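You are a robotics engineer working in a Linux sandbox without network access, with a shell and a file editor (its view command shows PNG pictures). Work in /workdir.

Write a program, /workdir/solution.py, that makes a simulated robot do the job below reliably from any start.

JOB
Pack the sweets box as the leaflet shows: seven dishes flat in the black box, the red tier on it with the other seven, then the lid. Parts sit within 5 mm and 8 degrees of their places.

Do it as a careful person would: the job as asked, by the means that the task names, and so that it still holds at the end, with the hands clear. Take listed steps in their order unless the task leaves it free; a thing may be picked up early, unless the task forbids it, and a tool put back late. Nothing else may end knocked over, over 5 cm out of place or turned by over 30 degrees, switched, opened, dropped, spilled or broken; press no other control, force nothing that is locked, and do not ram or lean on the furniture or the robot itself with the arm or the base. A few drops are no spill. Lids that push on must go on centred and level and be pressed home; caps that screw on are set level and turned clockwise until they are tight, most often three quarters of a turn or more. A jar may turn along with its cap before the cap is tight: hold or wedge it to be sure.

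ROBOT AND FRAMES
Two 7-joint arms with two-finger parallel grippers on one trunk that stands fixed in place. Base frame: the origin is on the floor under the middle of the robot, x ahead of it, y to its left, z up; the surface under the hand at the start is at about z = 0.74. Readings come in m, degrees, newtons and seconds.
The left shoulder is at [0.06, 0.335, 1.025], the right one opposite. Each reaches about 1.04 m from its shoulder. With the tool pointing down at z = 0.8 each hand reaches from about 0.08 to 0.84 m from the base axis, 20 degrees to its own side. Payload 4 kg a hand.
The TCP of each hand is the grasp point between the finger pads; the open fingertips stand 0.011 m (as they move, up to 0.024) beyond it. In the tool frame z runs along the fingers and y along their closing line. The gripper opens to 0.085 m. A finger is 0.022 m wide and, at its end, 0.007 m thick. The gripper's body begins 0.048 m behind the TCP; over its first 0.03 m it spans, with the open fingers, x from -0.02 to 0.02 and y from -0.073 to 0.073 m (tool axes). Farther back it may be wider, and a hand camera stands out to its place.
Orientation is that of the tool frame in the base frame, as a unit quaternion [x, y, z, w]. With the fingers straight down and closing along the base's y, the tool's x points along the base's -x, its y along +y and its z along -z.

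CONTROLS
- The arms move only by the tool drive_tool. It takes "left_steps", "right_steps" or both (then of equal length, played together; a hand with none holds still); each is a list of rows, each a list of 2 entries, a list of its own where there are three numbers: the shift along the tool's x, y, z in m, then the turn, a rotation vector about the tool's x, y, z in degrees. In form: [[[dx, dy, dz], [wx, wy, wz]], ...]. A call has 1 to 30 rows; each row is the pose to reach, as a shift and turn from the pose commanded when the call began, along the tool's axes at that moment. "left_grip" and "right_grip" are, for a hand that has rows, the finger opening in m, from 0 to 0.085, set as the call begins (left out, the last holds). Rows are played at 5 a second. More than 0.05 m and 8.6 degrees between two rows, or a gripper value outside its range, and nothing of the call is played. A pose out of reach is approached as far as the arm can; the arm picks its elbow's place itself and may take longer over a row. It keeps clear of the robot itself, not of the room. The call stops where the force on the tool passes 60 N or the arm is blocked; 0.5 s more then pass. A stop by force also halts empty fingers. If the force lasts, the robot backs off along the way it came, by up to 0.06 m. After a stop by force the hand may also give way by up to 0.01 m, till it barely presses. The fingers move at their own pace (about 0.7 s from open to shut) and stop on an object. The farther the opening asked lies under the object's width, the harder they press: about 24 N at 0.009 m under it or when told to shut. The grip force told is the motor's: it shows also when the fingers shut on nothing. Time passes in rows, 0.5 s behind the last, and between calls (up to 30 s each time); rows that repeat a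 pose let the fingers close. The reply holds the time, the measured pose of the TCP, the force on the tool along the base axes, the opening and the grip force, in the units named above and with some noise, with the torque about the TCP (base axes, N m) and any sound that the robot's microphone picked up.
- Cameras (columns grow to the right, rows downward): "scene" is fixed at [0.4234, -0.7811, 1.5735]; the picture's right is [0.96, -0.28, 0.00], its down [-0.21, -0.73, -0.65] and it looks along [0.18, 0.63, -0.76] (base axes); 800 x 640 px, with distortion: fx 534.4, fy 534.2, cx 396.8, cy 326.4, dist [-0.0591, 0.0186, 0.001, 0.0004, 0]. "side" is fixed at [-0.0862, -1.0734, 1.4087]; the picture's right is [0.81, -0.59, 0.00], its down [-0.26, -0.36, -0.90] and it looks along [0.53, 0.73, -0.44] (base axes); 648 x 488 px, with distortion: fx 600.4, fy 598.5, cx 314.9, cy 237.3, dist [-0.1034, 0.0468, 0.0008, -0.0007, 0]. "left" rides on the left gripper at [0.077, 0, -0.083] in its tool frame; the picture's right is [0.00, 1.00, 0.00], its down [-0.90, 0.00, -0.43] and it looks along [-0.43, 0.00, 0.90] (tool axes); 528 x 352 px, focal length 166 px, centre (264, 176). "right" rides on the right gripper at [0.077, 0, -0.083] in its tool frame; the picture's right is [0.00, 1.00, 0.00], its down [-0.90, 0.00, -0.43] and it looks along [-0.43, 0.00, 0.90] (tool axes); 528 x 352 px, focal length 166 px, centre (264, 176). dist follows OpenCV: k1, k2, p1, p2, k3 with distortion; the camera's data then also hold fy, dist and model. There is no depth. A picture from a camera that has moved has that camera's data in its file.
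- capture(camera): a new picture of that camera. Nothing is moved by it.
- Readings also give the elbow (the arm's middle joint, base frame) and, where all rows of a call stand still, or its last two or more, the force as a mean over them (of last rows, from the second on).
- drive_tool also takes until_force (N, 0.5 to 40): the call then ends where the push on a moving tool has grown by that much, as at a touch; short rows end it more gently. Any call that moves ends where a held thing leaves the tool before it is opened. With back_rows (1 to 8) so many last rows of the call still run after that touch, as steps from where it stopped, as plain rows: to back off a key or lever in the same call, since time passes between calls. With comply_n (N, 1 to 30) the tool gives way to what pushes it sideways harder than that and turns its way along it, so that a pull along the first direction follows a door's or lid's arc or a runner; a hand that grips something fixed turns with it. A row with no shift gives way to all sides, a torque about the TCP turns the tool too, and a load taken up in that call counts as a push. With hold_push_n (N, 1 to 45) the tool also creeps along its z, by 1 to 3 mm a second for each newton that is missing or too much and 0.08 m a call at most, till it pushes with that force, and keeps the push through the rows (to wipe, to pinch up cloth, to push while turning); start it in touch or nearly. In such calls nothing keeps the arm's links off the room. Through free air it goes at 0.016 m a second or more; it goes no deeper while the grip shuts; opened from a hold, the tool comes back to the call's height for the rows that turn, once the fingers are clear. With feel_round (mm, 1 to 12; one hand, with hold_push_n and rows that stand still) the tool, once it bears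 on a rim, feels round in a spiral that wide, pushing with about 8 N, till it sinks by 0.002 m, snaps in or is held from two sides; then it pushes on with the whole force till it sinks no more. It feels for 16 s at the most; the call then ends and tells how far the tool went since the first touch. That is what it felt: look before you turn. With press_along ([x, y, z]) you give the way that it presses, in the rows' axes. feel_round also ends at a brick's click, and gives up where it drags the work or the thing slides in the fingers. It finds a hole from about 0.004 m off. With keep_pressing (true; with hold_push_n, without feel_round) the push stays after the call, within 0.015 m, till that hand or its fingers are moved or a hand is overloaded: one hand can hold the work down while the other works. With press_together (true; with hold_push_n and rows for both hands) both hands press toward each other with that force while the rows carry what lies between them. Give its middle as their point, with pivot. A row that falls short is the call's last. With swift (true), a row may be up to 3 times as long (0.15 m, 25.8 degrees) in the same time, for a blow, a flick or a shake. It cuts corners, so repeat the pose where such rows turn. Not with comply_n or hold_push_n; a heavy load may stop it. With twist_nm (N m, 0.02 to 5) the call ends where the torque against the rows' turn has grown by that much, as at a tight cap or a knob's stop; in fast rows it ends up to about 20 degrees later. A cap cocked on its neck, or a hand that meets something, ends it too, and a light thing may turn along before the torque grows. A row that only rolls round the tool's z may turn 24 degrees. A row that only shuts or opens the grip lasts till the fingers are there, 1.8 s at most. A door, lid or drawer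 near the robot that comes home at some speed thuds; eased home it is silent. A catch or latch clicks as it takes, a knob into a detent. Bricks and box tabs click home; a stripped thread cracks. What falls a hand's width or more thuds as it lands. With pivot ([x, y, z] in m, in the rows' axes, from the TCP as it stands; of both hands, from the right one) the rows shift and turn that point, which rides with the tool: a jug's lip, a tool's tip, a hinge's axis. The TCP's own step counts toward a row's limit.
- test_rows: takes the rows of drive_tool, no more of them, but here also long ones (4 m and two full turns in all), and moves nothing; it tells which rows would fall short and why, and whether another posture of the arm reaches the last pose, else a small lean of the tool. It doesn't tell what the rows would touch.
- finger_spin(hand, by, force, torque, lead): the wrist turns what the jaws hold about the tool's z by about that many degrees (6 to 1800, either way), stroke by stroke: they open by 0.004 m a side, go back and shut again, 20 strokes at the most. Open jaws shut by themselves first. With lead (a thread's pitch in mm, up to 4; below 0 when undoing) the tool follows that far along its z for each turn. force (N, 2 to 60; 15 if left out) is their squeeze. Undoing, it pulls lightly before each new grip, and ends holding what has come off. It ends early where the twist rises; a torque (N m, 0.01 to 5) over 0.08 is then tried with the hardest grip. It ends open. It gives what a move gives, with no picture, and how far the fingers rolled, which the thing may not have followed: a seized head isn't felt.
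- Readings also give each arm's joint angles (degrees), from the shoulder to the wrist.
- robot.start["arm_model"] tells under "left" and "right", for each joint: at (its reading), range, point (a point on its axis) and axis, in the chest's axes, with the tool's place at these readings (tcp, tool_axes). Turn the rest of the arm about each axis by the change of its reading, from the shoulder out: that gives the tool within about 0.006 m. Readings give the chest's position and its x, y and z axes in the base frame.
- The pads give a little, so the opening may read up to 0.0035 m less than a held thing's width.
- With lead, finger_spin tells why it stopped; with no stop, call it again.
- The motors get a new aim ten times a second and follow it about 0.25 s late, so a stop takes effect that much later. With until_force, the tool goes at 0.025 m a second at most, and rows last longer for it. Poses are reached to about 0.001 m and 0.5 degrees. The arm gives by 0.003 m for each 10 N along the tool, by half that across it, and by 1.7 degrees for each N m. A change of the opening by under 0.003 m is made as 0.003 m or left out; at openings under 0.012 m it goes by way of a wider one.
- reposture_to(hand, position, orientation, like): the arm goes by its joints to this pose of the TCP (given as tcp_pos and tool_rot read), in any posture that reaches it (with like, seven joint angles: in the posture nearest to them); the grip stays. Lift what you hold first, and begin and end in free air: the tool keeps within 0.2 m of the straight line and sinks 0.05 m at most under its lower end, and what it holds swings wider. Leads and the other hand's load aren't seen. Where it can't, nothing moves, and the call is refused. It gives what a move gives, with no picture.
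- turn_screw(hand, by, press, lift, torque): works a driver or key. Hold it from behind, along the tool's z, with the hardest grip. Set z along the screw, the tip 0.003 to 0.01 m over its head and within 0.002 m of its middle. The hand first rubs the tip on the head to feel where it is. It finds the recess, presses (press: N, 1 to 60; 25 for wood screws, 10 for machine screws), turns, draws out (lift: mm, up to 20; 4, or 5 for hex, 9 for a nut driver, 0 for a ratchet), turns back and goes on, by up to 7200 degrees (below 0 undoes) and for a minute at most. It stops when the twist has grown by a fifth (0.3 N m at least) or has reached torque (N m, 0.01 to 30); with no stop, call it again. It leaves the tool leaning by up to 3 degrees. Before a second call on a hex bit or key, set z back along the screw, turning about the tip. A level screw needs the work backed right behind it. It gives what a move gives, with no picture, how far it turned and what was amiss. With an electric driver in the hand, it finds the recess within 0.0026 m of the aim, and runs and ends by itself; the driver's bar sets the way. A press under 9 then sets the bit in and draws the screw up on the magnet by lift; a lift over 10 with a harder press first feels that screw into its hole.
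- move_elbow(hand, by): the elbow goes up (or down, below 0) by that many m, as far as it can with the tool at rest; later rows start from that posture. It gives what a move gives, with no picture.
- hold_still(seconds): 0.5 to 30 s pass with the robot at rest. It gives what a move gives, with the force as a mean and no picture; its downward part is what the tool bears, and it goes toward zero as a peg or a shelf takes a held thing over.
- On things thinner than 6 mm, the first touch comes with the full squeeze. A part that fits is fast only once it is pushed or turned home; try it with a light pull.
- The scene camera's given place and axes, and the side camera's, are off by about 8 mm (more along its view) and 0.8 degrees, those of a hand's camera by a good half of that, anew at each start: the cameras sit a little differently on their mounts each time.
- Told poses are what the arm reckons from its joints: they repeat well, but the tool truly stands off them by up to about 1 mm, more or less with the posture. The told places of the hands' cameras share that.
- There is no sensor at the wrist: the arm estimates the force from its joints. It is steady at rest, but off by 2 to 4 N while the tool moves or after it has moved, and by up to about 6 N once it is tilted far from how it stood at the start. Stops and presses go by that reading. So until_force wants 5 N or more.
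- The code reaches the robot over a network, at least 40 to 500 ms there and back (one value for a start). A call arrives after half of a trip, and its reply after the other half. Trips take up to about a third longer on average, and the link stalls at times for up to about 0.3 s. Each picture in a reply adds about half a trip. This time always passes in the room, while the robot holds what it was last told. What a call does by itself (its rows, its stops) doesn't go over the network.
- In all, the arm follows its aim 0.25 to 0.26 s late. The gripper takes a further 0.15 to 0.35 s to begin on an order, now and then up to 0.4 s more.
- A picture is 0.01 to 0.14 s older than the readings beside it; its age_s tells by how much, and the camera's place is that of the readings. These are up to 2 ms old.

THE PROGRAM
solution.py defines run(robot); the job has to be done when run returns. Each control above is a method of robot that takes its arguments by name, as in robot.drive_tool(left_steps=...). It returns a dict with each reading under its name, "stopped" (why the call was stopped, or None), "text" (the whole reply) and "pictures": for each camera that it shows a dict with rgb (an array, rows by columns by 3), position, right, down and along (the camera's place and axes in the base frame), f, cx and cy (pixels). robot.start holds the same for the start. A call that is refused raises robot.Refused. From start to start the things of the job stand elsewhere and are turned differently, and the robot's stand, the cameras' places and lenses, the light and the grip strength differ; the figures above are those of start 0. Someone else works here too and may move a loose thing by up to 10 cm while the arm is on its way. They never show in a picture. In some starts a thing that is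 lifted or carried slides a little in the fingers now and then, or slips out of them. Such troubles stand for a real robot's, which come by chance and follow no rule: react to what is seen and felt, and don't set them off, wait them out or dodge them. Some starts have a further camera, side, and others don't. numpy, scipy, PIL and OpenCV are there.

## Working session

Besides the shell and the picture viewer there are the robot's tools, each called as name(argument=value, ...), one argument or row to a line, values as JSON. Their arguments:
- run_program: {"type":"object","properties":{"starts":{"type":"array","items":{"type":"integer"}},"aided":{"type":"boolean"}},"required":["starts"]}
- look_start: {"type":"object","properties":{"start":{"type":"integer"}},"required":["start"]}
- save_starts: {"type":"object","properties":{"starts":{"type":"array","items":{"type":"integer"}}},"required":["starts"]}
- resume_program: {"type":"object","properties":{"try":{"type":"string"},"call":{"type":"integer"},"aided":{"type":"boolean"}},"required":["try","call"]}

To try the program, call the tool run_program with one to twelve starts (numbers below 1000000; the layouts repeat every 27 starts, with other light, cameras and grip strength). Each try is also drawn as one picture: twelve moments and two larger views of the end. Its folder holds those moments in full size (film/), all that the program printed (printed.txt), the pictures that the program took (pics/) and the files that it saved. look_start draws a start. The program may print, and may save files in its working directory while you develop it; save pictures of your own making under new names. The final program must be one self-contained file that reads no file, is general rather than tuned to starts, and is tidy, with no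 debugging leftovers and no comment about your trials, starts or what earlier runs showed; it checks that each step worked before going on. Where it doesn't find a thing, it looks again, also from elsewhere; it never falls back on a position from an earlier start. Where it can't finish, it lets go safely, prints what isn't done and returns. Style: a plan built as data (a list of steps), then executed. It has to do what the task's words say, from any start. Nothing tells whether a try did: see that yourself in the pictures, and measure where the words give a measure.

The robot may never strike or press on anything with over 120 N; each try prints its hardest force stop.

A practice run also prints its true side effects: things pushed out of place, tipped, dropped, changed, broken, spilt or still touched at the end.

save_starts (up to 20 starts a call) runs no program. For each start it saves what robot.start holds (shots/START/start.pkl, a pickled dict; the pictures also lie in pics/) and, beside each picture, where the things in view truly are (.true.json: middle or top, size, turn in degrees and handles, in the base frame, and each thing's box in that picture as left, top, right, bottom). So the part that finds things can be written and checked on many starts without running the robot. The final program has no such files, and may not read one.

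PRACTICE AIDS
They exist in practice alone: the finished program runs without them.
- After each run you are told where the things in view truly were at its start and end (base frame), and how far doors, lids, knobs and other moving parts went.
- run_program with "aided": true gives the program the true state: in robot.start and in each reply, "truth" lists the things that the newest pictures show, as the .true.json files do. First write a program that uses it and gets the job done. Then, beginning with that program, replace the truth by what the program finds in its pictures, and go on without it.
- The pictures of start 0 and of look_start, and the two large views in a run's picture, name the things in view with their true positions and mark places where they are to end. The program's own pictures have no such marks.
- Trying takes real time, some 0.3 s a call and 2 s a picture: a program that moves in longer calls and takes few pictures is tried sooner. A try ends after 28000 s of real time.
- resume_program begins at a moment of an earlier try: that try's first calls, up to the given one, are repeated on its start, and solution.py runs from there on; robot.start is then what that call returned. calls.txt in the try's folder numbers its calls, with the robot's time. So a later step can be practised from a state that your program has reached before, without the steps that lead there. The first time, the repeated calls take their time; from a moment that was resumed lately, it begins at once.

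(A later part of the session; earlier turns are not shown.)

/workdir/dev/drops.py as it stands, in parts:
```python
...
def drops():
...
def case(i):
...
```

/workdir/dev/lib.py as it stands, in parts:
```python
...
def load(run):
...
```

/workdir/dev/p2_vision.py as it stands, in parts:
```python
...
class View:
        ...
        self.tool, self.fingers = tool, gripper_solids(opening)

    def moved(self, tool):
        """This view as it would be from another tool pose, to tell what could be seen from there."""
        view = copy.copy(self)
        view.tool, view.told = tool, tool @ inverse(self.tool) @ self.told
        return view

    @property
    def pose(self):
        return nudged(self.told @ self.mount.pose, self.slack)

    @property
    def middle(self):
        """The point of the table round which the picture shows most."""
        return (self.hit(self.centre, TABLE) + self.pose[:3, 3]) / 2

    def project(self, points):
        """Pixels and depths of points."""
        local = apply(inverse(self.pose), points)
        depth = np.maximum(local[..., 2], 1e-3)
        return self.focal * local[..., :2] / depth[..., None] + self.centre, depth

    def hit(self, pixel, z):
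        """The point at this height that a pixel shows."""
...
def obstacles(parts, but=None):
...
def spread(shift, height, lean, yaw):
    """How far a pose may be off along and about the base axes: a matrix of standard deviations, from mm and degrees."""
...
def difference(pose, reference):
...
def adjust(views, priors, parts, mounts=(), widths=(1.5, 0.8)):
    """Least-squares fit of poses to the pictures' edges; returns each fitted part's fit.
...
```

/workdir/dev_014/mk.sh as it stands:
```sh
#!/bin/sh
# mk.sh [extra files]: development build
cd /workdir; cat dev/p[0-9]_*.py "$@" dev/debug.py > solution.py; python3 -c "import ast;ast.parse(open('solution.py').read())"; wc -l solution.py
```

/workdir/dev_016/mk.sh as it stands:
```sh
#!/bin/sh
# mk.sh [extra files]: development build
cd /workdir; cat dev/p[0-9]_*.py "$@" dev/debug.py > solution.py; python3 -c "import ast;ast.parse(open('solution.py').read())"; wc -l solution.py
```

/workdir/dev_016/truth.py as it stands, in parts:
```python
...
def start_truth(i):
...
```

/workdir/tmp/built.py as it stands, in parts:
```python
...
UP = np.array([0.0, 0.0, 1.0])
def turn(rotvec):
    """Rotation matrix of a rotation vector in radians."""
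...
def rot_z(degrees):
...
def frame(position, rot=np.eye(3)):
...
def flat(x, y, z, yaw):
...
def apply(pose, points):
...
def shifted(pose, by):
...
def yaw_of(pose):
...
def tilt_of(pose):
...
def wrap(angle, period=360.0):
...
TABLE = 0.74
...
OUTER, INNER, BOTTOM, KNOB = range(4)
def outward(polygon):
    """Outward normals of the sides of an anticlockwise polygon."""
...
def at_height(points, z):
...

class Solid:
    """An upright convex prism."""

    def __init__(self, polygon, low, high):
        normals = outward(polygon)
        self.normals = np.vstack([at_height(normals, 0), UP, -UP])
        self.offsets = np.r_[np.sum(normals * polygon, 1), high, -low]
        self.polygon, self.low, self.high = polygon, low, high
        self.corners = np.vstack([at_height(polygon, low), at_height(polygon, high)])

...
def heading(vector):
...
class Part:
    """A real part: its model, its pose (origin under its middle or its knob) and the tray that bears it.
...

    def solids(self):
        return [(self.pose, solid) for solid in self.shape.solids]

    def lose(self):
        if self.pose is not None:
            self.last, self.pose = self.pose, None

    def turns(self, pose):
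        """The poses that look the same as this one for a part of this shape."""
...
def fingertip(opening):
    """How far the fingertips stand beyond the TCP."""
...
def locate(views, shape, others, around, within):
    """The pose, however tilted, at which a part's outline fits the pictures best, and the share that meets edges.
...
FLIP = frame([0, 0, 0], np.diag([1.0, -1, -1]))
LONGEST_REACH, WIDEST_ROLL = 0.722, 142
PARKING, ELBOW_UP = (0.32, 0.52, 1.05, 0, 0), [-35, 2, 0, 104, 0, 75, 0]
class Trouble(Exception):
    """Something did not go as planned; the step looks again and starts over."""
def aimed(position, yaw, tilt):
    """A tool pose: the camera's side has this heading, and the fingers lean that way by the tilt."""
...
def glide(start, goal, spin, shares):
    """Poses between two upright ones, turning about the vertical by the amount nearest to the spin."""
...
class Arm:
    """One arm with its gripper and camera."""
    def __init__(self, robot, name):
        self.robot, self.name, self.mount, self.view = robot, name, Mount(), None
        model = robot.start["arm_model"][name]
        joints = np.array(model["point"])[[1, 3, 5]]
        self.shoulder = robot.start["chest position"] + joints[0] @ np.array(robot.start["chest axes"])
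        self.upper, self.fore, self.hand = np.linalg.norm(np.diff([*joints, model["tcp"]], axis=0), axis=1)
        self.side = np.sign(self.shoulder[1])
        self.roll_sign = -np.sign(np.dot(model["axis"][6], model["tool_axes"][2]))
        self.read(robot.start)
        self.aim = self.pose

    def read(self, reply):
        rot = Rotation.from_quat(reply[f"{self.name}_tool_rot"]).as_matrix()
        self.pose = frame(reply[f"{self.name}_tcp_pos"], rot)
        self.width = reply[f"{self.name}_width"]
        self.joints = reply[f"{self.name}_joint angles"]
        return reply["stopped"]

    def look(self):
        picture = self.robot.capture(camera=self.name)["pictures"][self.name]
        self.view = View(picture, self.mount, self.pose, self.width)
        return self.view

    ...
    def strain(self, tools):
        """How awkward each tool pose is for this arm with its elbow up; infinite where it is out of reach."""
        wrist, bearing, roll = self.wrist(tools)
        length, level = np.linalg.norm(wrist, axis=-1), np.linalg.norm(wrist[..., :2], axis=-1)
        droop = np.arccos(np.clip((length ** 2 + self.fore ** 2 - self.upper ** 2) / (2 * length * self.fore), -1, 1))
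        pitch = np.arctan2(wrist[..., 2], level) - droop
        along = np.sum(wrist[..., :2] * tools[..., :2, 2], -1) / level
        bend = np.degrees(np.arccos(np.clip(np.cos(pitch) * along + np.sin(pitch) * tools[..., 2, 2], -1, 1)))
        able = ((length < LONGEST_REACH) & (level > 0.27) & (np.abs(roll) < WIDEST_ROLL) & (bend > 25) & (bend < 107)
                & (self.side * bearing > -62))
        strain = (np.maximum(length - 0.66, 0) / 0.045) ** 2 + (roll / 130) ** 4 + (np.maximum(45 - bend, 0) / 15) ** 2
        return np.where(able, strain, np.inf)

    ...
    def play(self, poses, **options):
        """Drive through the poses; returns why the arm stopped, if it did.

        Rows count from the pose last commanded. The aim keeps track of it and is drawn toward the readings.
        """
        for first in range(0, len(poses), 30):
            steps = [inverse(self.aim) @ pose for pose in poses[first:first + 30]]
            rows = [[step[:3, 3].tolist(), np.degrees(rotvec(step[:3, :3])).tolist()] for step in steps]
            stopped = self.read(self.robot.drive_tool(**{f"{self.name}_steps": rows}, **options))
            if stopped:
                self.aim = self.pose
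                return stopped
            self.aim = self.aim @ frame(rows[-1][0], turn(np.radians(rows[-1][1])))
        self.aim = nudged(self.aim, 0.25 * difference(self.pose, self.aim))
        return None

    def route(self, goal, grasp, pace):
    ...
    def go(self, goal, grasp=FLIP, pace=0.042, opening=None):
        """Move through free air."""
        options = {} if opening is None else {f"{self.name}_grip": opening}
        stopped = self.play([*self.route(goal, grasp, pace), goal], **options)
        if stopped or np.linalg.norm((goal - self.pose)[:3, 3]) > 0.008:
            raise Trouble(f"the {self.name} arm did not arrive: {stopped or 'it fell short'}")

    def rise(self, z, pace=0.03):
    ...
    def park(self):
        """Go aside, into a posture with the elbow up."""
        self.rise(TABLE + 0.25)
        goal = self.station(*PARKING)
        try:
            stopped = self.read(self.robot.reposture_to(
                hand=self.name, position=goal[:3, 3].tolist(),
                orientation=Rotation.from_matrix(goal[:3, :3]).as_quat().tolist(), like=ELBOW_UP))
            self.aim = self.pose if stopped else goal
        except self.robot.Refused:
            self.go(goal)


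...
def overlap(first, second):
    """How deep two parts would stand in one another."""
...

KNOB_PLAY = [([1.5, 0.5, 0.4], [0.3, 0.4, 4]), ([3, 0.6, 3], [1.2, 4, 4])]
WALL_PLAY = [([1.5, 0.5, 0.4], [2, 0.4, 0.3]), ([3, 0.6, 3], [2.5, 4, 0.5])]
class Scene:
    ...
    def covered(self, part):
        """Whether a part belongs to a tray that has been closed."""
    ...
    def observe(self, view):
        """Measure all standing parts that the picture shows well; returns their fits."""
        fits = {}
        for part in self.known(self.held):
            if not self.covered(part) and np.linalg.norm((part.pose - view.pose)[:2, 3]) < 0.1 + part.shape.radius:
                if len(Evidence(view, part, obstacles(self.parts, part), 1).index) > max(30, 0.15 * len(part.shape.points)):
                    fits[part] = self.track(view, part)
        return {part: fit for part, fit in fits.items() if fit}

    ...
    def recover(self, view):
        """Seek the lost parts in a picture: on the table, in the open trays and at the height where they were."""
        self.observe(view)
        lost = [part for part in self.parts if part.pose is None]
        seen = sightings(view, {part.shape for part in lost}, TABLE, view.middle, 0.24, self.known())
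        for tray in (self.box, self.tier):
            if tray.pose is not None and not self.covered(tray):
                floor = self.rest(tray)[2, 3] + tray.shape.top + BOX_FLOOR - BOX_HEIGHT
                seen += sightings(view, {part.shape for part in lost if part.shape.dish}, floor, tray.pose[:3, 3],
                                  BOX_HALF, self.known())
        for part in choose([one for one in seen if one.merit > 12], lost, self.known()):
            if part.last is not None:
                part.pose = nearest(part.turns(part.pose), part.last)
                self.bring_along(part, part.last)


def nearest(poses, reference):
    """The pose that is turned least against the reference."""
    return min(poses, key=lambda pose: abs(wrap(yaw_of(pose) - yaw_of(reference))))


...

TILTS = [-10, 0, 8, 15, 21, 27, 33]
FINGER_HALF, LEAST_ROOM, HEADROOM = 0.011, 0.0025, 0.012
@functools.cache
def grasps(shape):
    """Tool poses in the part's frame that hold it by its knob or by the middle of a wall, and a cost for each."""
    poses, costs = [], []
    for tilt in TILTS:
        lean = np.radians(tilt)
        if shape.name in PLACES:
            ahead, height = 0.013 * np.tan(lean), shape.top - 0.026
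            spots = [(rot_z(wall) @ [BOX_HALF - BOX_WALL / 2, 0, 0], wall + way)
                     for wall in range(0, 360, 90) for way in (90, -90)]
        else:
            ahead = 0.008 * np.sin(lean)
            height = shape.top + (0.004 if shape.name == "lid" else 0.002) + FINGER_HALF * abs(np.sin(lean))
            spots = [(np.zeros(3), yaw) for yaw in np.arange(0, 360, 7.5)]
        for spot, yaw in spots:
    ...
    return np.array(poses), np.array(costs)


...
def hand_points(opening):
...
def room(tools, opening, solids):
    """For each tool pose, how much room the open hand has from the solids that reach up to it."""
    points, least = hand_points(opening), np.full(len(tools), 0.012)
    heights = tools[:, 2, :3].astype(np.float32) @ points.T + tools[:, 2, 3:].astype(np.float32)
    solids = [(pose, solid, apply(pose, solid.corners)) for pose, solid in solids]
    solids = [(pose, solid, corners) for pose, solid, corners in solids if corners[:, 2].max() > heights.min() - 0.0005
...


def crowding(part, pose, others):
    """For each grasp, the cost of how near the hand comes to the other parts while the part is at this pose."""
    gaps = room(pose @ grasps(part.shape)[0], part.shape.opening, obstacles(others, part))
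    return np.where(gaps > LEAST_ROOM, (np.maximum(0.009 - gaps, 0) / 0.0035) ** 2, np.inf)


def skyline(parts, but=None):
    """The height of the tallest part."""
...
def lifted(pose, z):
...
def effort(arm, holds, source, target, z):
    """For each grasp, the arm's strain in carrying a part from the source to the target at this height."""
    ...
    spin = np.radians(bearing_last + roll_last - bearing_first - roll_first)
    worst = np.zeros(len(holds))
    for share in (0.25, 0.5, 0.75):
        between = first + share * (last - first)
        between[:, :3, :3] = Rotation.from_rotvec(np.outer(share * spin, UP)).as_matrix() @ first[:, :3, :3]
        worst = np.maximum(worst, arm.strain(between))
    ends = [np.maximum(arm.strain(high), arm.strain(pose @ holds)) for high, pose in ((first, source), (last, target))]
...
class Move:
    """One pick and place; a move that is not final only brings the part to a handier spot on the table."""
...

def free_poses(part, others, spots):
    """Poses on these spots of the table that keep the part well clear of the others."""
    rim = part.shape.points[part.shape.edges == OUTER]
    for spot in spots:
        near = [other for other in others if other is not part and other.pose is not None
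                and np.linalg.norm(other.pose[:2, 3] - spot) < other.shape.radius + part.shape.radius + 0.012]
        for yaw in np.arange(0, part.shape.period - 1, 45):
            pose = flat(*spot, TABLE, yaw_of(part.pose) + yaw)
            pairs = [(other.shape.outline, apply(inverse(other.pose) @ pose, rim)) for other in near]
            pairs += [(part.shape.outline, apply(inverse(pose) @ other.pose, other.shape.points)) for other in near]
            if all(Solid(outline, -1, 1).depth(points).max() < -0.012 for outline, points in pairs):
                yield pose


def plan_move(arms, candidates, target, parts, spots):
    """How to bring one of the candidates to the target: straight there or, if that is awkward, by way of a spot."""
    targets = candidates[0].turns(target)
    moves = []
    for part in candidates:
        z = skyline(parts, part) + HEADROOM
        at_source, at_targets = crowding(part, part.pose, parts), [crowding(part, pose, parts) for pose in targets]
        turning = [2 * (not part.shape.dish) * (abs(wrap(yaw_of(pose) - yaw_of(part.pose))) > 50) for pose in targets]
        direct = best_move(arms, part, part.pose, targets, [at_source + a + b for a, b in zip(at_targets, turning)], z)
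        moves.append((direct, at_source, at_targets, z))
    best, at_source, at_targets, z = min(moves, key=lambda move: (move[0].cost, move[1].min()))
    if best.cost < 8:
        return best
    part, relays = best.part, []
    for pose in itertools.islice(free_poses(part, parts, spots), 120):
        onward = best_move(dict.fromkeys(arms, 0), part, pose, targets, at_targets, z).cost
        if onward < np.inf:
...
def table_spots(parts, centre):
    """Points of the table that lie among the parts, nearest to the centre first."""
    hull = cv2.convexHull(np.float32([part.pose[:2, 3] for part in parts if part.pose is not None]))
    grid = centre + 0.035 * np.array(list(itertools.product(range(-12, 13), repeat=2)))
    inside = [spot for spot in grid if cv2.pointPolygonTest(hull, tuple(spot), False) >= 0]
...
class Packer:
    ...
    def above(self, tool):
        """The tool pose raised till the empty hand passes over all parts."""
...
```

```bash
cd /workdir && python3 - <<'E'
def edit(p,*pairs):
    s=open(p).read()
    for a,b in pairs:
        assert s.count(a)==1,(p,a,s.count(a))
        s=s.replace(a,b)
    open(p,'w').write(s)
def between(p,a,b,new):
    s=open(p).read(); i=s.index(a); j=s.index(b,i) if b else len(s)
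    open(p,'w').write(s[:i]+new+s[j:])
open('dev/ed.py','w').write('''def edit(p,*pairs):
    s=open(p).read()
    for a,b in pairs:
        assert s.count(a)==1,(p,a,s.count(a))
        s=s.replace(a,b)
    open(p,'w').write(s)
def between(p,a,b,new):
    s=open(p).read(); i=s.index(a); j=s.index(b,i) if b else len(s)
    open(p,'w').write(s[:i]+new+s[j:])
P1,P2,PF,P3,P4,P5,PR,P6=['/workdir/dev/'+n+'.py' for n in 'p1_model p2_vision p2z_fallen p3_arm p4_scene p5_moves p5z_rescue p6_job'.split()]
''')
import sys; sys.path.insert(0,'dev')
from ed import *
edit(P1,('''    def lose(self):
''','''    @property
    def middle(self):
        return apply(self.pose, UP * self.shape.top / 2)

    def corners(self):
        return apply(self.pose, np.vstack([solid.corners for solid in self.shape.solids]))

    def lose(self):
'''),
('''    def solids(self):
        return [(self.pose, solid) for solid in self.shape.solids]

    @property
    def middle(self):
        return apply(self.pose, UP * self.shape.top / 2)
''','''    @property
    def middle(self):
        return apply(self.pose, UP * self.shape.top / 2)

    def solids(self):
        return [(self.pose, solid) for solid in self.shape.solids]
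'''),
('''class Solid:
''','''def footprint(points):
    """The convex polygon round the points as seen from above."""
    return cv2.convexHull(np.float32(points)[:, :2].copy())[:, 0]


def gap(first, second):
    """About how far two convex polygons lie apart; below zero, how deep they overlap."""
    ways = np.vstack([outward(first), -outward(second)]).T
    return ((second @ ways).min(0) - (first @ ways).max(0)).max()


class Solid:
'''))

edit(P3,('''        self.read(robot.start)
        self.aim = self.pose
''','''        self.read(robot.start)
        self.aim, self.missed = self.pose, []

    def call(self, control, **arguments):
        try:
            return getattr(self.robot, control)(**arguments)
        except self.robot.Refused as refusal:
            raise Trouble(f"{control} was refused: {refusal}") from refusal
'''),
('self.robot.capture(camera=self.name)','self.call("capture", camera=self.name)'),
('self.robot.drive_tool(**{','self.call("drive_tool", **{'),
('''                & (self.side * bearing > -62))
''','''                & (self.side * bearing > -62) & (tools[..., 2, 2] < -np.cos(np.radians(WIDEST_LEAN))))
        for missed in self.missed:
            able &= np.linalg.norm((tools - missed) * [1, 1, 1, 8], axis=(-2, -1)) > 0.25
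'''),
('LONGEST_REACH, WIDEST_ROLL = 0.722, 142','LONGEST_REACH, WIDEST_ROLL, WIDEST_LEAN = 0.722, 142, 42'),
('''        if stopped or np.linalg.norm((goal - self.pose)[:3, 3]) > 0.008:
            raise Trouble(f"the {self.name} arm did not arrive: {stopped or 'it fell short'}")
''','''        if stopped:
            raise Trouble(f"the {self.name} arm was {stopped}")
        short = difference(goal, self.pose)
        if np.linalg.norm(short[:3]) > 0.008 or np.linalg.norm(short[3:]) > 0.08:
            self.missed.append(goal)
            raise Trouble(f"the {self.name} arm fell short")
'''),
('''            stopped = self.read(self.robot.reposture_to(
                hand=self.name, position''','''            stopped = self.read(self.call(
                "reposture_to", hand=self.name, position'''),
('''        except self.robot.Refused:
            self.go(goal)''','''        except Trouble:
            self.go(goal)'''))

edit(P4,('''            if not self.covered(part) and np.linalg.norm((part.pose - view.pose)[:2, 3]) < 0.1 + part.shape.radius:
''','''            near = np.linalg.norm((part.pose - view.pose)[:2, 3]) < 0.1 + part.shape.radius
            if near and tilt_of(part.pose) < FALLEN and not self.covered(part):
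'''),
('''KNOB_PLAY =''','''FALLEN = 20
KNOB_PLAY ='''),
('''on the table, in the open trays and at the height where they were."""''','''standing on the table or in an open tray."""'''),
('''

def nearest(''','''
    def settle(self, views, part, around):
        """Measure a part that lies anyhow near a point; it is lost if the pictures do not show it there."""
        part.lose()
        part.pose, share = locate(views, part.shape, obstacles(self.parts), around, 0.04)
        shown = share > (0.42 if part.name == "white" else 0.5)
        print('   settle', part.name, 'tilt %.0f share %.2f' % (tilt_of(part.pose), share), np.round(part.middle, 3))  # DBG
        if tilt_of(part.pose) < 45:
            fit = adjust(views, {part: (part.pose, spread(3, 3, 4, 3))}, self.parts, widths=(2.5, 1.5, 0.8))[part]
            shown = fit.share > 0.5
            print('      refined tilt %.1f share %.2f' % (tilt_of(part.pose), fit.share), np.round(part.middle, 3))  # DBG
        if not shown:
            part.pose = None


def nearest('''))

edit(P5,('TILTS = [-10, 0, 8, 15, 21, 27, 33]','TILTS = (-10, 0, 8, 15, 21, 27, 33)'),
('def grasps(shape):','def grasps(shape, tilts=TILTS):'),('for tilt in TILTS:','for tilt in tilts:'),
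('(0.004 if shape.name == "lid" else 0.002)','(0.004 if shape.name == "lid" or tilt > 35 else 0.002)'),
('''has from the solids that reach up to it."""
    points, least = hand_points(opening), np.full(len(tools), 0.012)
    heights = tools[:, 2, :3].astype(np.float32) @ points.T + tools[:, 2, 3:].astype(np.float32)
''','''has from the table and from the solids that reach up to it."""
    points = hand_points(opening)
    heights = tools[:, 2, :3].astype(np.float32) @ points.T + tools[:, 2, 3:].astype(np.float32)
    least = np.minimum(heights.min(1).astype(float) - TABLE, 0.012)
'''),
('''def crowding(part, pose, others):
    """For each grasp, the cost of how near the hand comes to the other parts while the part is at this pose."""
    gaps = room(pose @ grasps(part.shape)[0], part.shape.opening, obstacles(others, part))
    return np.where(gaps > LEAST_ROOM, (np.maximum(0.009 - gaps, 0) / 0.0035) ** 2, np.inf)
''','''def tightness(gaps):
    """The cost of having only so much room."""
    return np.where(gaps > LEAST_ROOM, (np.maximum(0.009 - gaps, 0) / 0.0035) ** 2, np.inf)


def crowding(part, pose, others):
    """For each grasp, the cost of how near the hand comes to the other parts while the part is at this pose."""
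    return tightness(room(pose @ grasps(part.shape)[0], part.shape.opening, obstacles(others, part)))
'''),
('''    worst = np.zeros(len(holds))
    for share in (0.25, 0.5, 0.75):
        between = first + share * (last - first)
        between[:, :3, :3] = Rotation.from_rotvec(np.outer(share * spin, UP)).as_matrix() @ first[:, :3, :3]
''','''    spin = np.radians(wrap(yaw_of(target) - yaw_of(source) - np.degrees(spin))) + spin
    worst, shares = np.zeros(len(holds)), (0.25, 0.5, 0.75)
    unturned = flat(0, 0, 0, yaw_of(source) - yaw_of(target)) @ target
    for share, pose in zip(shares, glide(source, unturned, 0, shares)):
        between = first + share * (last - first)
        between[:, :3, :3] = Rotation.from_rotvec(np.outer(share * spin, UP)).as_matrix() @ (pose @ holds)[:, :3, :3]
'''))
between(P5,'def free_poses(','def plan_move(','''def free_poses(part, others, spots):
    """Upright poses on these spots of the table that keep the part well clear of the others."""
    taken = [footprint(other.corners()) for other in others if other is not part and other.pose is not None]
    for spot in spots:
        near = [polygon for polygon in taken if cv2.pointPolygonTest(polygon, tuple(spot), True) > -part.shape.radius - 0.012]
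        for yaw in np.arange(0, part.shape.period - 1, 45):
            pose = flat(*spot, TABLE, yaw_of(part.pose) + yaw)
            if all(gap(part.shape.outline @ pose[:2, :2].T + spot, polygon) > 0.012 for polygon in near):
                yield pose


def plan_landing(arm, part, grasp, parts, spots):
    """The handiest move to a free spot nearby with this grasp.

    Where the hand cannot lean far enough for the part to be level, the part lands on an edge, to tip onto its foot.
    """
    lean = max(np.arcsin(grasp[2, 0]) - np.radians(WIDEST_LEAN - 2), 0)
    on_edge = frame([0, 0, 0], turn(-lean * grasp[:3, 1]))
    on_edge[2, 3] -= apply(on_edge, at_height(part.shape.outline, 0))[:, 2].min()
    spots, z = sorted(spots, key=lambda spot: np.linalg.norm(spot - part.pose[:2, 3])), skyline(parts, part) + HEADROOM
    poses = [turned @ on_edge for pose in itertools.islice(free_poses(part, parts, spots), 60) for turned in part.turns(pose)]
    moves = [Move(effort(arm, grasp[None], part.pose, pose, z)[0] + 8 * np.linalg.norm((pose - part.pose)[:2, 3]),
                  arm, part, grasp, pose, False) for pose in poses[:150]]
    for move in sorted(moves, key=lambda move: move.cost):
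        if move.cost < np.inf and room((move.target @ grasp)[None], part.shape.opening, obstacles(parts, part))[0] > 0.008:
            return move
    return None


''')
edit(P5,('''    hull = cv2.convexHull(np.float32([part.pose[:2, 3] for part in parts if part.pose is not None]))
''','''    hull = footprint([part.middle for part in parts])
'''))
open(PR,'w').write('''

# ---------------------------------------------------------------- standing a fallen part up

STEEP_TILTS, RUN_IN = (0, 15, 30, 42, 52, 61, 70), 0.04


def backed(tools):
    """The tool poses drawn back along the fingers."""
    return tools @ frame([0, 0, -RUN_IN])


def plan_righting(arms, part, parts, spots):
    """A move that takes a fallen part by its handle and stands it on the table, if there is one."""
    holds, leaning = grasps(part.shape, STEEP_TILTS)
    tools, solids = part.pose @ holds, obstacles(parts, part)
    gaps = np.minimum(*(room(poses, part.shape.opening, solids) for poses in (tools, backed(tools))))
    costs = 0.3 * leaning + (tools[:, 2, 1] / 0.25) ** 2 + tightness(gaps)
    options = sorted((cost, number, k) for number, (arm, fee) in enumerate(arms.items())
                     for k, cost in enumerate(fee + costs + arm.strain(tools) + arm.strain(backed(tools))) if cost < np.inf)
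    moves = (plan_landing(list(arms)[number], part, holds[k], parts, spots) for _, number, k in options[:25])
    return next(filter(None, moves), None)


@dataclass
class Push:
    """A stroke of the fingers against a dish, and the dish as it should lie afterwards."""
    cost: float
    tools: np.ndarray
    opening: float
    after: Part
    arm: Arm = None


def pushes(cost, path, way, lean, depth, opening, after):
    """The two pushes, camera ahead or behind, whose fingers' front edges pass along the path so far above their tips."""
    for side in (1, -1):
        tool = aimed([0, 0, 0], heading(side * way), side * lean) @ frame([-side * FINGER_HALF, 0, depth - fingertip(opening)])
        yield Push(cost, np.array([shifted(tool, point) for point in path]), opening, after)


def rolls(part):
    """Pushes that lift the high edge of a fallen dish till it tips over its low edge, toward upright."""
    shape, tilt = part.shape, tilt_of(part.pose)
    corners, rim = apply(part.pose, shape.solids[0].corners), apply(part.pose, shape.points[shape.edges == OUTER])
    best_lean, depth = np.clip(tilt - 115, -25, 25), np.interp(tilt, [100, 135], [0.006, 0.016])
    for off in range(-180, 180, 30) if tilt > 168 else range(-30, 31, 15):
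        way, axis = rot_z(heading(-part.pose[:2, 2]) + off).T[:2]
        pivot = corners[np.argmin(corners @ (UP - 0.15 * way))]
        rates = rim @ (UP - way) - 0.25 * np.abs((rim - part.middle) @ axis)
        touch, lever = rim[rates > rates.max() - 0.003].mean(0), part.middle - pivot
        angle = np.arctan2(-lever @ way, lever @ UP) + np.radians(18)
        path = [touch - 0.014 * way] + [pivot + turn(share * angle * axis) @ (touch - pivot) + (0.002 + 0.008 * share) * way
                                        for share in np.linspace(0, 1, 5)]
        fall = np.radians(tilt - 90 * (tilt > 110))
        after = Part(shape, frame(pivot, turn(fall * axis)) @ shifted(part.pose, -pivot))
        for extra, lean in ((0, best_lean), (2, 0.4 * best_lean)):
            cost = extra + (off / 15) ** 2 * (tilt <= 168)
            yield from pushes(cost, path, way, lean, depth, 0.012 * (tilt > 110), after)


def shoves(part):
    """Pushes that slide a fallen dish along the table."""
    corners = part.corners()
    for yaw, far in itertools.product(range(0, 360, 20), (0.04, 0.08, 0.13)):
        way = rot_z(yaw)[:, 0]
        rear = np.r_[part.middle[:2], corners[:, 2].min() + 0.012] + way * ((corners - part.middle) @ way).min()
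        path = rear + np.outer(np.linspace(-0.012, far + 0.01, 6), way)
        for lean in (0, 20):
            yield from pushes(4 + 20 * far + lean / 20, path, way, lean, 0, 0.028, Part(part.shape, shifted(part.pose, far * way)))


def priced(options, arms, part, parts, spots):
    """Those of the pushes that an arm can make, cheapest first; none drives the dish away from the known table."""
    options, table, corners = list(options), footprint(spots), part.corners()
    tall = [(footprint(points), 3 if other.shape.dish else 9) for other in parts if other is not part and other.pose is not None
            for points in (apply(other.pose, solid.corners) for solid in other.shape.solids)
            if points[:, 2].max() > corners[:, 2].min() + 0.005 and np.linalg.norm(other.middle - part.middle) < 0.35]
    edge = min(cv2.pointPolygonTest(table, tuple(part.middle[:2]), True) - 0.005, -0.03)
    for push in options:
        strains = {arm: fee + arm.strain(np.array([*push.tools, lifted(push.tools[0], skyline(parts) + 0.045)])).max()
                   for arm, fee in arms.items()}
        push.arm = min(strains, key=strains.get)
        push.cost += strains[push.arm] if cv2.pointPolygonTest(table, tuple(push.after.middle[:2]), True) > edge else np.inf
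        if push.cost < np.inf:
            swept = footprint([part.middle, *push.after.corners()])
            push.cost += (tightness(room(push.tools, push.opening, obstacles(parts, part)).min())
                          + sum(fee for polygon, fee in tall if gap(swept, polygon) < -0.002))
    return sorted((push for push in options if push.cost < np.inf), key=lambda push: push.cost)


def plan_push(arms, part, parts, spots):
    """The best way to roll a fallen dish, or to shove it to where it can be rolled."""
    others = [other for other in parts if other is not part]
    options = priced(rolls(part), arms, part, others, spots)[:1]
    for push in priced(shoves(part), arms, part, others, spots)[:60]:
        if all(push.cost < option.cost for option in options):
            push.cost += min([roll.cost for roll in priced(rolls(push.after), arms, push.after, others, spots)] + [20])
            options.append(push)
    if not options or not part.shape.dish:
        raise Trouble(f"no way to stand the {part.name} part up")
    return min(options, key=lambda push: push.cost)
''')
E
cat > tmp/d5.py <<'E'
import sys; sys.path.insert(0,'/workdir/dev')
from drops import *
cv2.setNumThreads(1)
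class R: pass
fn='/workdir/tmp/located.pkl'
def loc(i):
    c,vs,sc,p=case(i); ctr=np.array(c['truth']['centre']) if c['truth'] else np.r_[c['last'][:2,3],0]; ctr[2]=0.765
    return locate(vs,p.shape,obstacles(sc.parts),ctr,0.04 if c['truth'] else 0.2)
def one(i):
    c,vs,sc,p=case(i); p.pose,share=LOC[i]
    if tilt_of(p.pose)<FALLEN or share<0.45: return ''
    n=int(c['run'].split('start')[1]); r=R(); r.start=pickle.load(open(f'/workdir/shots/{n%27}/start.pkl','rb')); arms={Arm(r,h):0 for h in('left','right')}
    spots=table_spots(start_truth(n),sc.box.pose[:2,3]); t=time.time()
    m=plan_righting(arms,p,sc.parts,spots); o='%d %s %.0f %s k%.0f: '%(i,p.name,tilt_of(p.pose),p.middle[:2],heading(p.pose[:2,2]))
    if m: o+='grasp %s rel %.0f lean %.0f -> %.0f res %.0f moved %.0f cost %.1f'%(m.arm.name,np.degrees(np.arcsin(m.grasp[2,0])),180-tilt_of(p.pose@m.grasp),180-tilt_of(m.target@m.grasp),tilt_of(m.target),1000*np.linalg.norm((m.target-p.pose)[:2,3]),m.cost)
    o+=' (%.1fs)'%(time.time()-t); t=time.time()
    try:
        u=plan_push(arms,p,sc.parts,spots); o+=' push %s %s lean %.0f cost %.1f way %s'%(u.arm.name,'shove' if u.opening>0.02 else 'roll',180-tilt_of(u.tools[0]),u.cost,np.round((u.tools[-1]-u.tools[0])[:3,3]*1000))
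    except Trouble as e: o+=' no push'
    return o+' (%.1fs)\n'%(time.time()-t)
if __name__=='__main__':
    from multiprocessing import Pool
    ids=[i for i,c in enumerate(drops()) if not c['truth'] or c['truth']['tilt']>3]
    if not os.path.exists(fn):
        with Pool(2) as P: pickle.dump(dict(zip(ids,P.map(loc,ids,1))),open(fn,'wb'))
    LOC=pickle.load(open(fn,'rb'))
    with Pool(2) as P: print(''.join(P.map(one,ids,1)))
E
OMP_NUM_THREADS=1 timeout 570 python3 tmp/d5.py
```

```text
1 green 27 [0.616 0.107] k12: grasp left rel 15 lean 12 -> 15 res 0 moved 31 cost 0.6 (0.4s) push right roll lean 25 cost 3.4 way [-16.  -4.  -5.] (1.1s)
4 white 176 [0.625 0.249] k-159:  (1.3s) push left shove lean 0 cost 24.8 way [-62.   0.   0.] (6.9s)
7 green 90 [0.707 0.175] k-167: grasp left rel 61 lean 30 -> 40 res 21 moved 60 cost 2.6 (1.6s) push left shove lean 0 cost 42.8 way [ 47. -40.   0.] (0.7s)
9 yellow 85 [0.807 0.487] k147: grasp left rel 52 lean 33 -> 40 res 12 moved 106 cost 2.1 (0.7s) push left shove lean 20 cost 28.0 way [ 58. -21.   0.] (0.2s)
10 white 144 [0.661 0.248] k-74:  (1.7s) push left roll lean 25 cost 1.7 way [-1. 79. 32.] (0.7s)
11 purple 159 [ 0.743 -0.393] k-58:  (1.1s) push right shove lean 0 cost 29.7 way [-11. -61.   0.] (0.4s)
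13 pink 93 [ 0.499 -0.301] k42: grasp right rel 61 lean 32 -> 40 res 21 moved 20 cost 0.7 (1.6s) push right shove lean 0 cost 8.8 way [116. -98.   0.] (1.2s)
15 red 91 [0.502 0.376] k-101: grasp left rel 61 lean 30 -> 40 res 21 moved 93 cost 1.3 (0.7s) push left shove lean 0 cost 7.6 way [  26. -150.    0.] (0.5s)
18 white 51 [ 0.867 -0.016] k98: grasp left rel 30 lean 35 -> 30 res 0 moved 214 cost 2.7 (0.4s) no push (0.1s)
19 purple 141 [ 0.453 -0.257] k156:  (1.6s) push left roll lean 10 cost 3.4 way [ 62. -50.  30.] (0.3s)
23 green 90 [0.646 0.174] k65: grasp left rel 61 lean 29 -> 40 res 21 moved 15 cost 0.6 (1.5s) push left roll lean 25 cost 0.2 way [-33. -70.   0.] (0.8s)
25 yellow 91 [0.788 0.184] k35:  (1.0s) push left roll lean 24 cost 18.2 way [-63. -44.   2.] (0.2s)
27 pink 90 [ 0.684 -0.381] k85: grasp right rel 61 lean 33 -> 40 res 21 moved 10 cost 0.4 (1.1s) push right roll lean 25 cost 3.2 way [ -6. -67.   5.] (0.4s)
32 yellow 90 [0.764 0.245] k28:  (1.1s) push left roll lean 25 cost 0.3 way [-62. -33.   5.] (0.3s)
34 purple 143 [ 0.429 -0.106] k-110:  (1.8s) push left roll lean 10 cost 2.0 way [24. 67. 27.] (0.8s)
35 teal 90 [ 0.59  -0.256] k156: grasp right rel 52 lean 38 -> 40 res 12 moved 8 cost 1.6 (1.8s) push right roll lean 25 cost 0.5 way [ 65. -30.   3.] (1.6s)
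36 pink 88 [ 0.819 -0.461] k67: grasp right rel 70 lean 33 -> 40 res 30 moved 131 cost 1.7 (0.5s) push right shove lean 20 cost 28.4 way [47. 40.  0.] (0.1s)
42 white 78 [0.547 0.039] k-163: grasp left rel 42 lean 36 -> 40 res 2 moved 25 cost 1.5 (0.9s) push left roll lean 25 cost 0.6 way [56. 17. -2.] (1.1s)
43 purple 141 [ 0.849 -0.391] k-75:  (1.1s) push right shove lean 20 cost 29.6 way [47. 40.  0.] (0.1s)
44 teal 147 [ 0.718 -0.361] k112:  (1.6s) push right roll lean 25 cost 0.2 way [ 26. -65.  27.] (0.5s)
45 orange 157 [ 0.737 -0.296] k-39:  (1.4s) push right shove lean 0 cost 25.0 way [ 31. -54.   0.] (0.8s)
```

```bash
cd /workdir && ls -la dev tmp | head -80 && cat dev/mk.sh && wc -l dev/p*.py && ls runs | tail -20
```

```text
dev:
total 184
drwxr-xr-x  2 agent agent  4096 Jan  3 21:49 .
drwxr-xr-x 10 agent agent  4096 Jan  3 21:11 ..
-rw-r--r--  1 agent agent   751 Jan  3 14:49 calls.py
-rw-r--r--  1 agent agent  1111 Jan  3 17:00 cases.py
-rw-r--r--  1 agent agent  1124 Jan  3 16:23 debug.py
-rw-r--r--  1 agent agent  1384 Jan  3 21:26 drops.py
-rw-r--r--  1 agent agent  2960 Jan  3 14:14 e1.py
-rw-r--r--  1 agent agent   432 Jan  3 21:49 ed.py
-rw-r--r--  1 agent agent  2149 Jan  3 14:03 exp_common.py
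-rw-r--r--  1 agent agent  1665 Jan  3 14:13 geo.py
-rw-r--r--  1 agent agent  2298 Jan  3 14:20 geo2.py
-rw-r--r--  1 agent agent  1989 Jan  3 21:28 lib.py
-rwxr-xr-x  1 agent agent   199 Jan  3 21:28 mk.sh
-rw-r--r--  1 agent agent   554 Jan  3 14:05 mont.py
-rw-r--r--  1 agent agent 14087 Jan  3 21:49 p1_model.py
-rw-r--r--  1 agent agent 20158 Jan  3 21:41 p2_vision.py
-rw-r--r--  1 agent agent  7597 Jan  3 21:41 p2z_fallen.py
-rw-r--r--  1 agent agent  7648 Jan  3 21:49 p3_arm.py
-rw-r--r--  1 agent agent 13298 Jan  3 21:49 p4_scene.py
-rw-r--r--  1 agent agent  9161 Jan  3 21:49 p5_moves.py
-rw-r--r--  1 agent agent  5790 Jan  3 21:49 p5z_rescue.py
-rw-r--r--  1 agent agent 16458 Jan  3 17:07 p6_job.py
-rw-r--r--  1 agent agent  2885 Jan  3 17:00 replay.py
-rw-r--r--  1 agent agent  2636 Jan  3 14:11 sift_ba.py
-rw-r--r--  1 agent agent   710 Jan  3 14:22 truth.py
-rw-r--r--  1 agent agent  2685 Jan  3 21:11 x_drop.py
-rw-r--r--  1 agent agent   886 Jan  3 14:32 x_survey.py

tmp:
total 80552
drwxr-xr-x  2 agent agent     4096 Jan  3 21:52 .
drwxr-xr-x 10 agent agent     4096 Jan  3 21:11 ..
-rw-r--r--  1 agent agent     2825 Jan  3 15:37 ba.py
-rw-r--r--  1 agent agent     1805 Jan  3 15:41 bleed.py
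-rw-r--r--  1 agent agent    94197 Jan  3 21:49 built.py
-rw-r--r--  1 agent agent     2645 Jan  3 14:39 cal_009_start13_left.pkl
-rw-r--r--  1 agent agent     1961 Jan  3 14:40 cal_009_start13_right.pkl
-rw-r--r--  1 agent agent     2809 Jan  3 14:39 cal_010_start3_left.pkl
-rw-r--r--  1 agent agent     1792 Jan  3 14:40 cal_010_start3_right.pkl
-rw-r--r--  1 agent agent     3166 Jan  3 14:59 calib_012_start2_1.pkl
-rw-r--r--  1 agent agent     4026 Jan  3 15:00 calib_012_start2_2.pkl
-rw-r--r--  1 agent agent      438 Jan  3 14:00 cams.py
-rw-r--r--  1 agent agent      544 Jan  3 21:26 d1.py
-rw-r--r--  1 agent agent      864 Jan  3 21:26 d2.py
-rw-r--r--  1 agent agent     1535 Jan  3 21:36 d3.py
-rw-r--r--  1 agent agent      402 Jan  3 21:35 d4.py
-rw-r--r--  1 agent agent     1778 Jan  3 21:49 d5.py
-rw-r--r--  1 agent agent     1314 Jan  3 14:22 det.py
-rw-r--r--  1 agent agent    98235 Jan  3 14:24 det0.pkl
-rw-r--r--  1 agent agent    84528 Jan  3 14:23 det1.pkl
-rw-r--r--  1 agent agent      455 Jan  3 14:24 det_s.py
-rw-r--r--  1 agent agent     1037 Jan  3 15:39 dims.py
-rw-r--r--  1 agent agent 68830734 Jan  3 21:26 drops.pkl
-rw-r--r--  1 agent agent     8780 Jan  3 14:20 fit2.pkl
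-rw-r--r--  1 agent agent     1005 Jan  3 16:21 g.py
-rw-r--r--  1 agent agent  1701899 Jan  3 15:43 g155.png
-rw-r--r--  1 agent agent  1230048 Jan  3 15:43 g257.png
-rw-r--r--  1 agent agent     1000 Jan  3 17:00 h.py
-rw-r--r--  1 agent agent      182 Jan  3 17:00 h.sh
-rw-r--r--  1 agent agent      823 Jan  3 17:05 h2.py
-rw-r--r--  1 agent agent      185 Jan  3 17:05 h2.sh
-rw-r--r--  1 agent agent    27506 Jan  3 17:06 ha.pkl
-rw-r--r--  1 agent agent    33887 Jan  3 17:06 hb.pkl
-rw-r--r--  1 agent agent      866 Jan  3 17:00 hs.py
-rw-r--r--  1 agent agent      674 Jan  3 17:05 hs2.py
-rw-r--r--  1 agent agent   250334 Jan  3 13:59 lay.png
-rw-r--r--  1 agent agent     1838 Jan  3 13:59 layouts.py
-rw-r--r--  1 agent agent  1127122 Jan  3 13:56 leaf.png
-rw-r--r--  1 agent agent     1129 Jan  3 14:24 leaf.py
-rw-r--r--  1 agent agent     5558 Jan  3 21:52 located.pkl
-rw-r--r--  1 agent agent  4088203 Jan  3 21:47 m1.png
-rw-r--r--  1 agent agent  1768097 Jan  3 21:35 m2.png
-rw-r--r--  1 agent agent     1744 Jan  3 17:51 o1
-rw-r--r--  1 agent agent     1210 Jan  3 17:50 o2
-rw-r--r--  1 agent agent      693 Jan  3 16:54 ov.py
-rw-r--r--  1 agent agent     1264 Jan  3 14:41 pl.py
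-rw-r--r--  1 agent agent      824 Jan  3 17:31 q.py
-rw-r--r--  1 agent agent     1043 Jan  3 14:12 r.py
#!/bin/sh
# mk.sh [extra files]: development build
cd /workdir; cat dev/p[0-9]*_*.py "$@" dev/debug.py > solution.py; python3 -c "import ast;ast.parse(open('solution.py').read())"; wc -l solution.py
  345 dev/p1_model.py
  393 dev/p2_vision.py
  128 dev/p2z_fallen.py
  151 dev/p3_arm.py
  262 dev/p4_scene.py
  175 dev/p5_moves.py
  102 dev/p5z_rescue.py
  341 dev/p6_job.py
 1897 total
013_start0
013_start2
014_start0
014_start2
015_start0
015_start1
015_start4
015_start5
016_start2
016_start4
016_start6
016_start7
016_start8
016_start9
017_start0
017_start1
017_start5
017_start7
017_start8
017_start9
```

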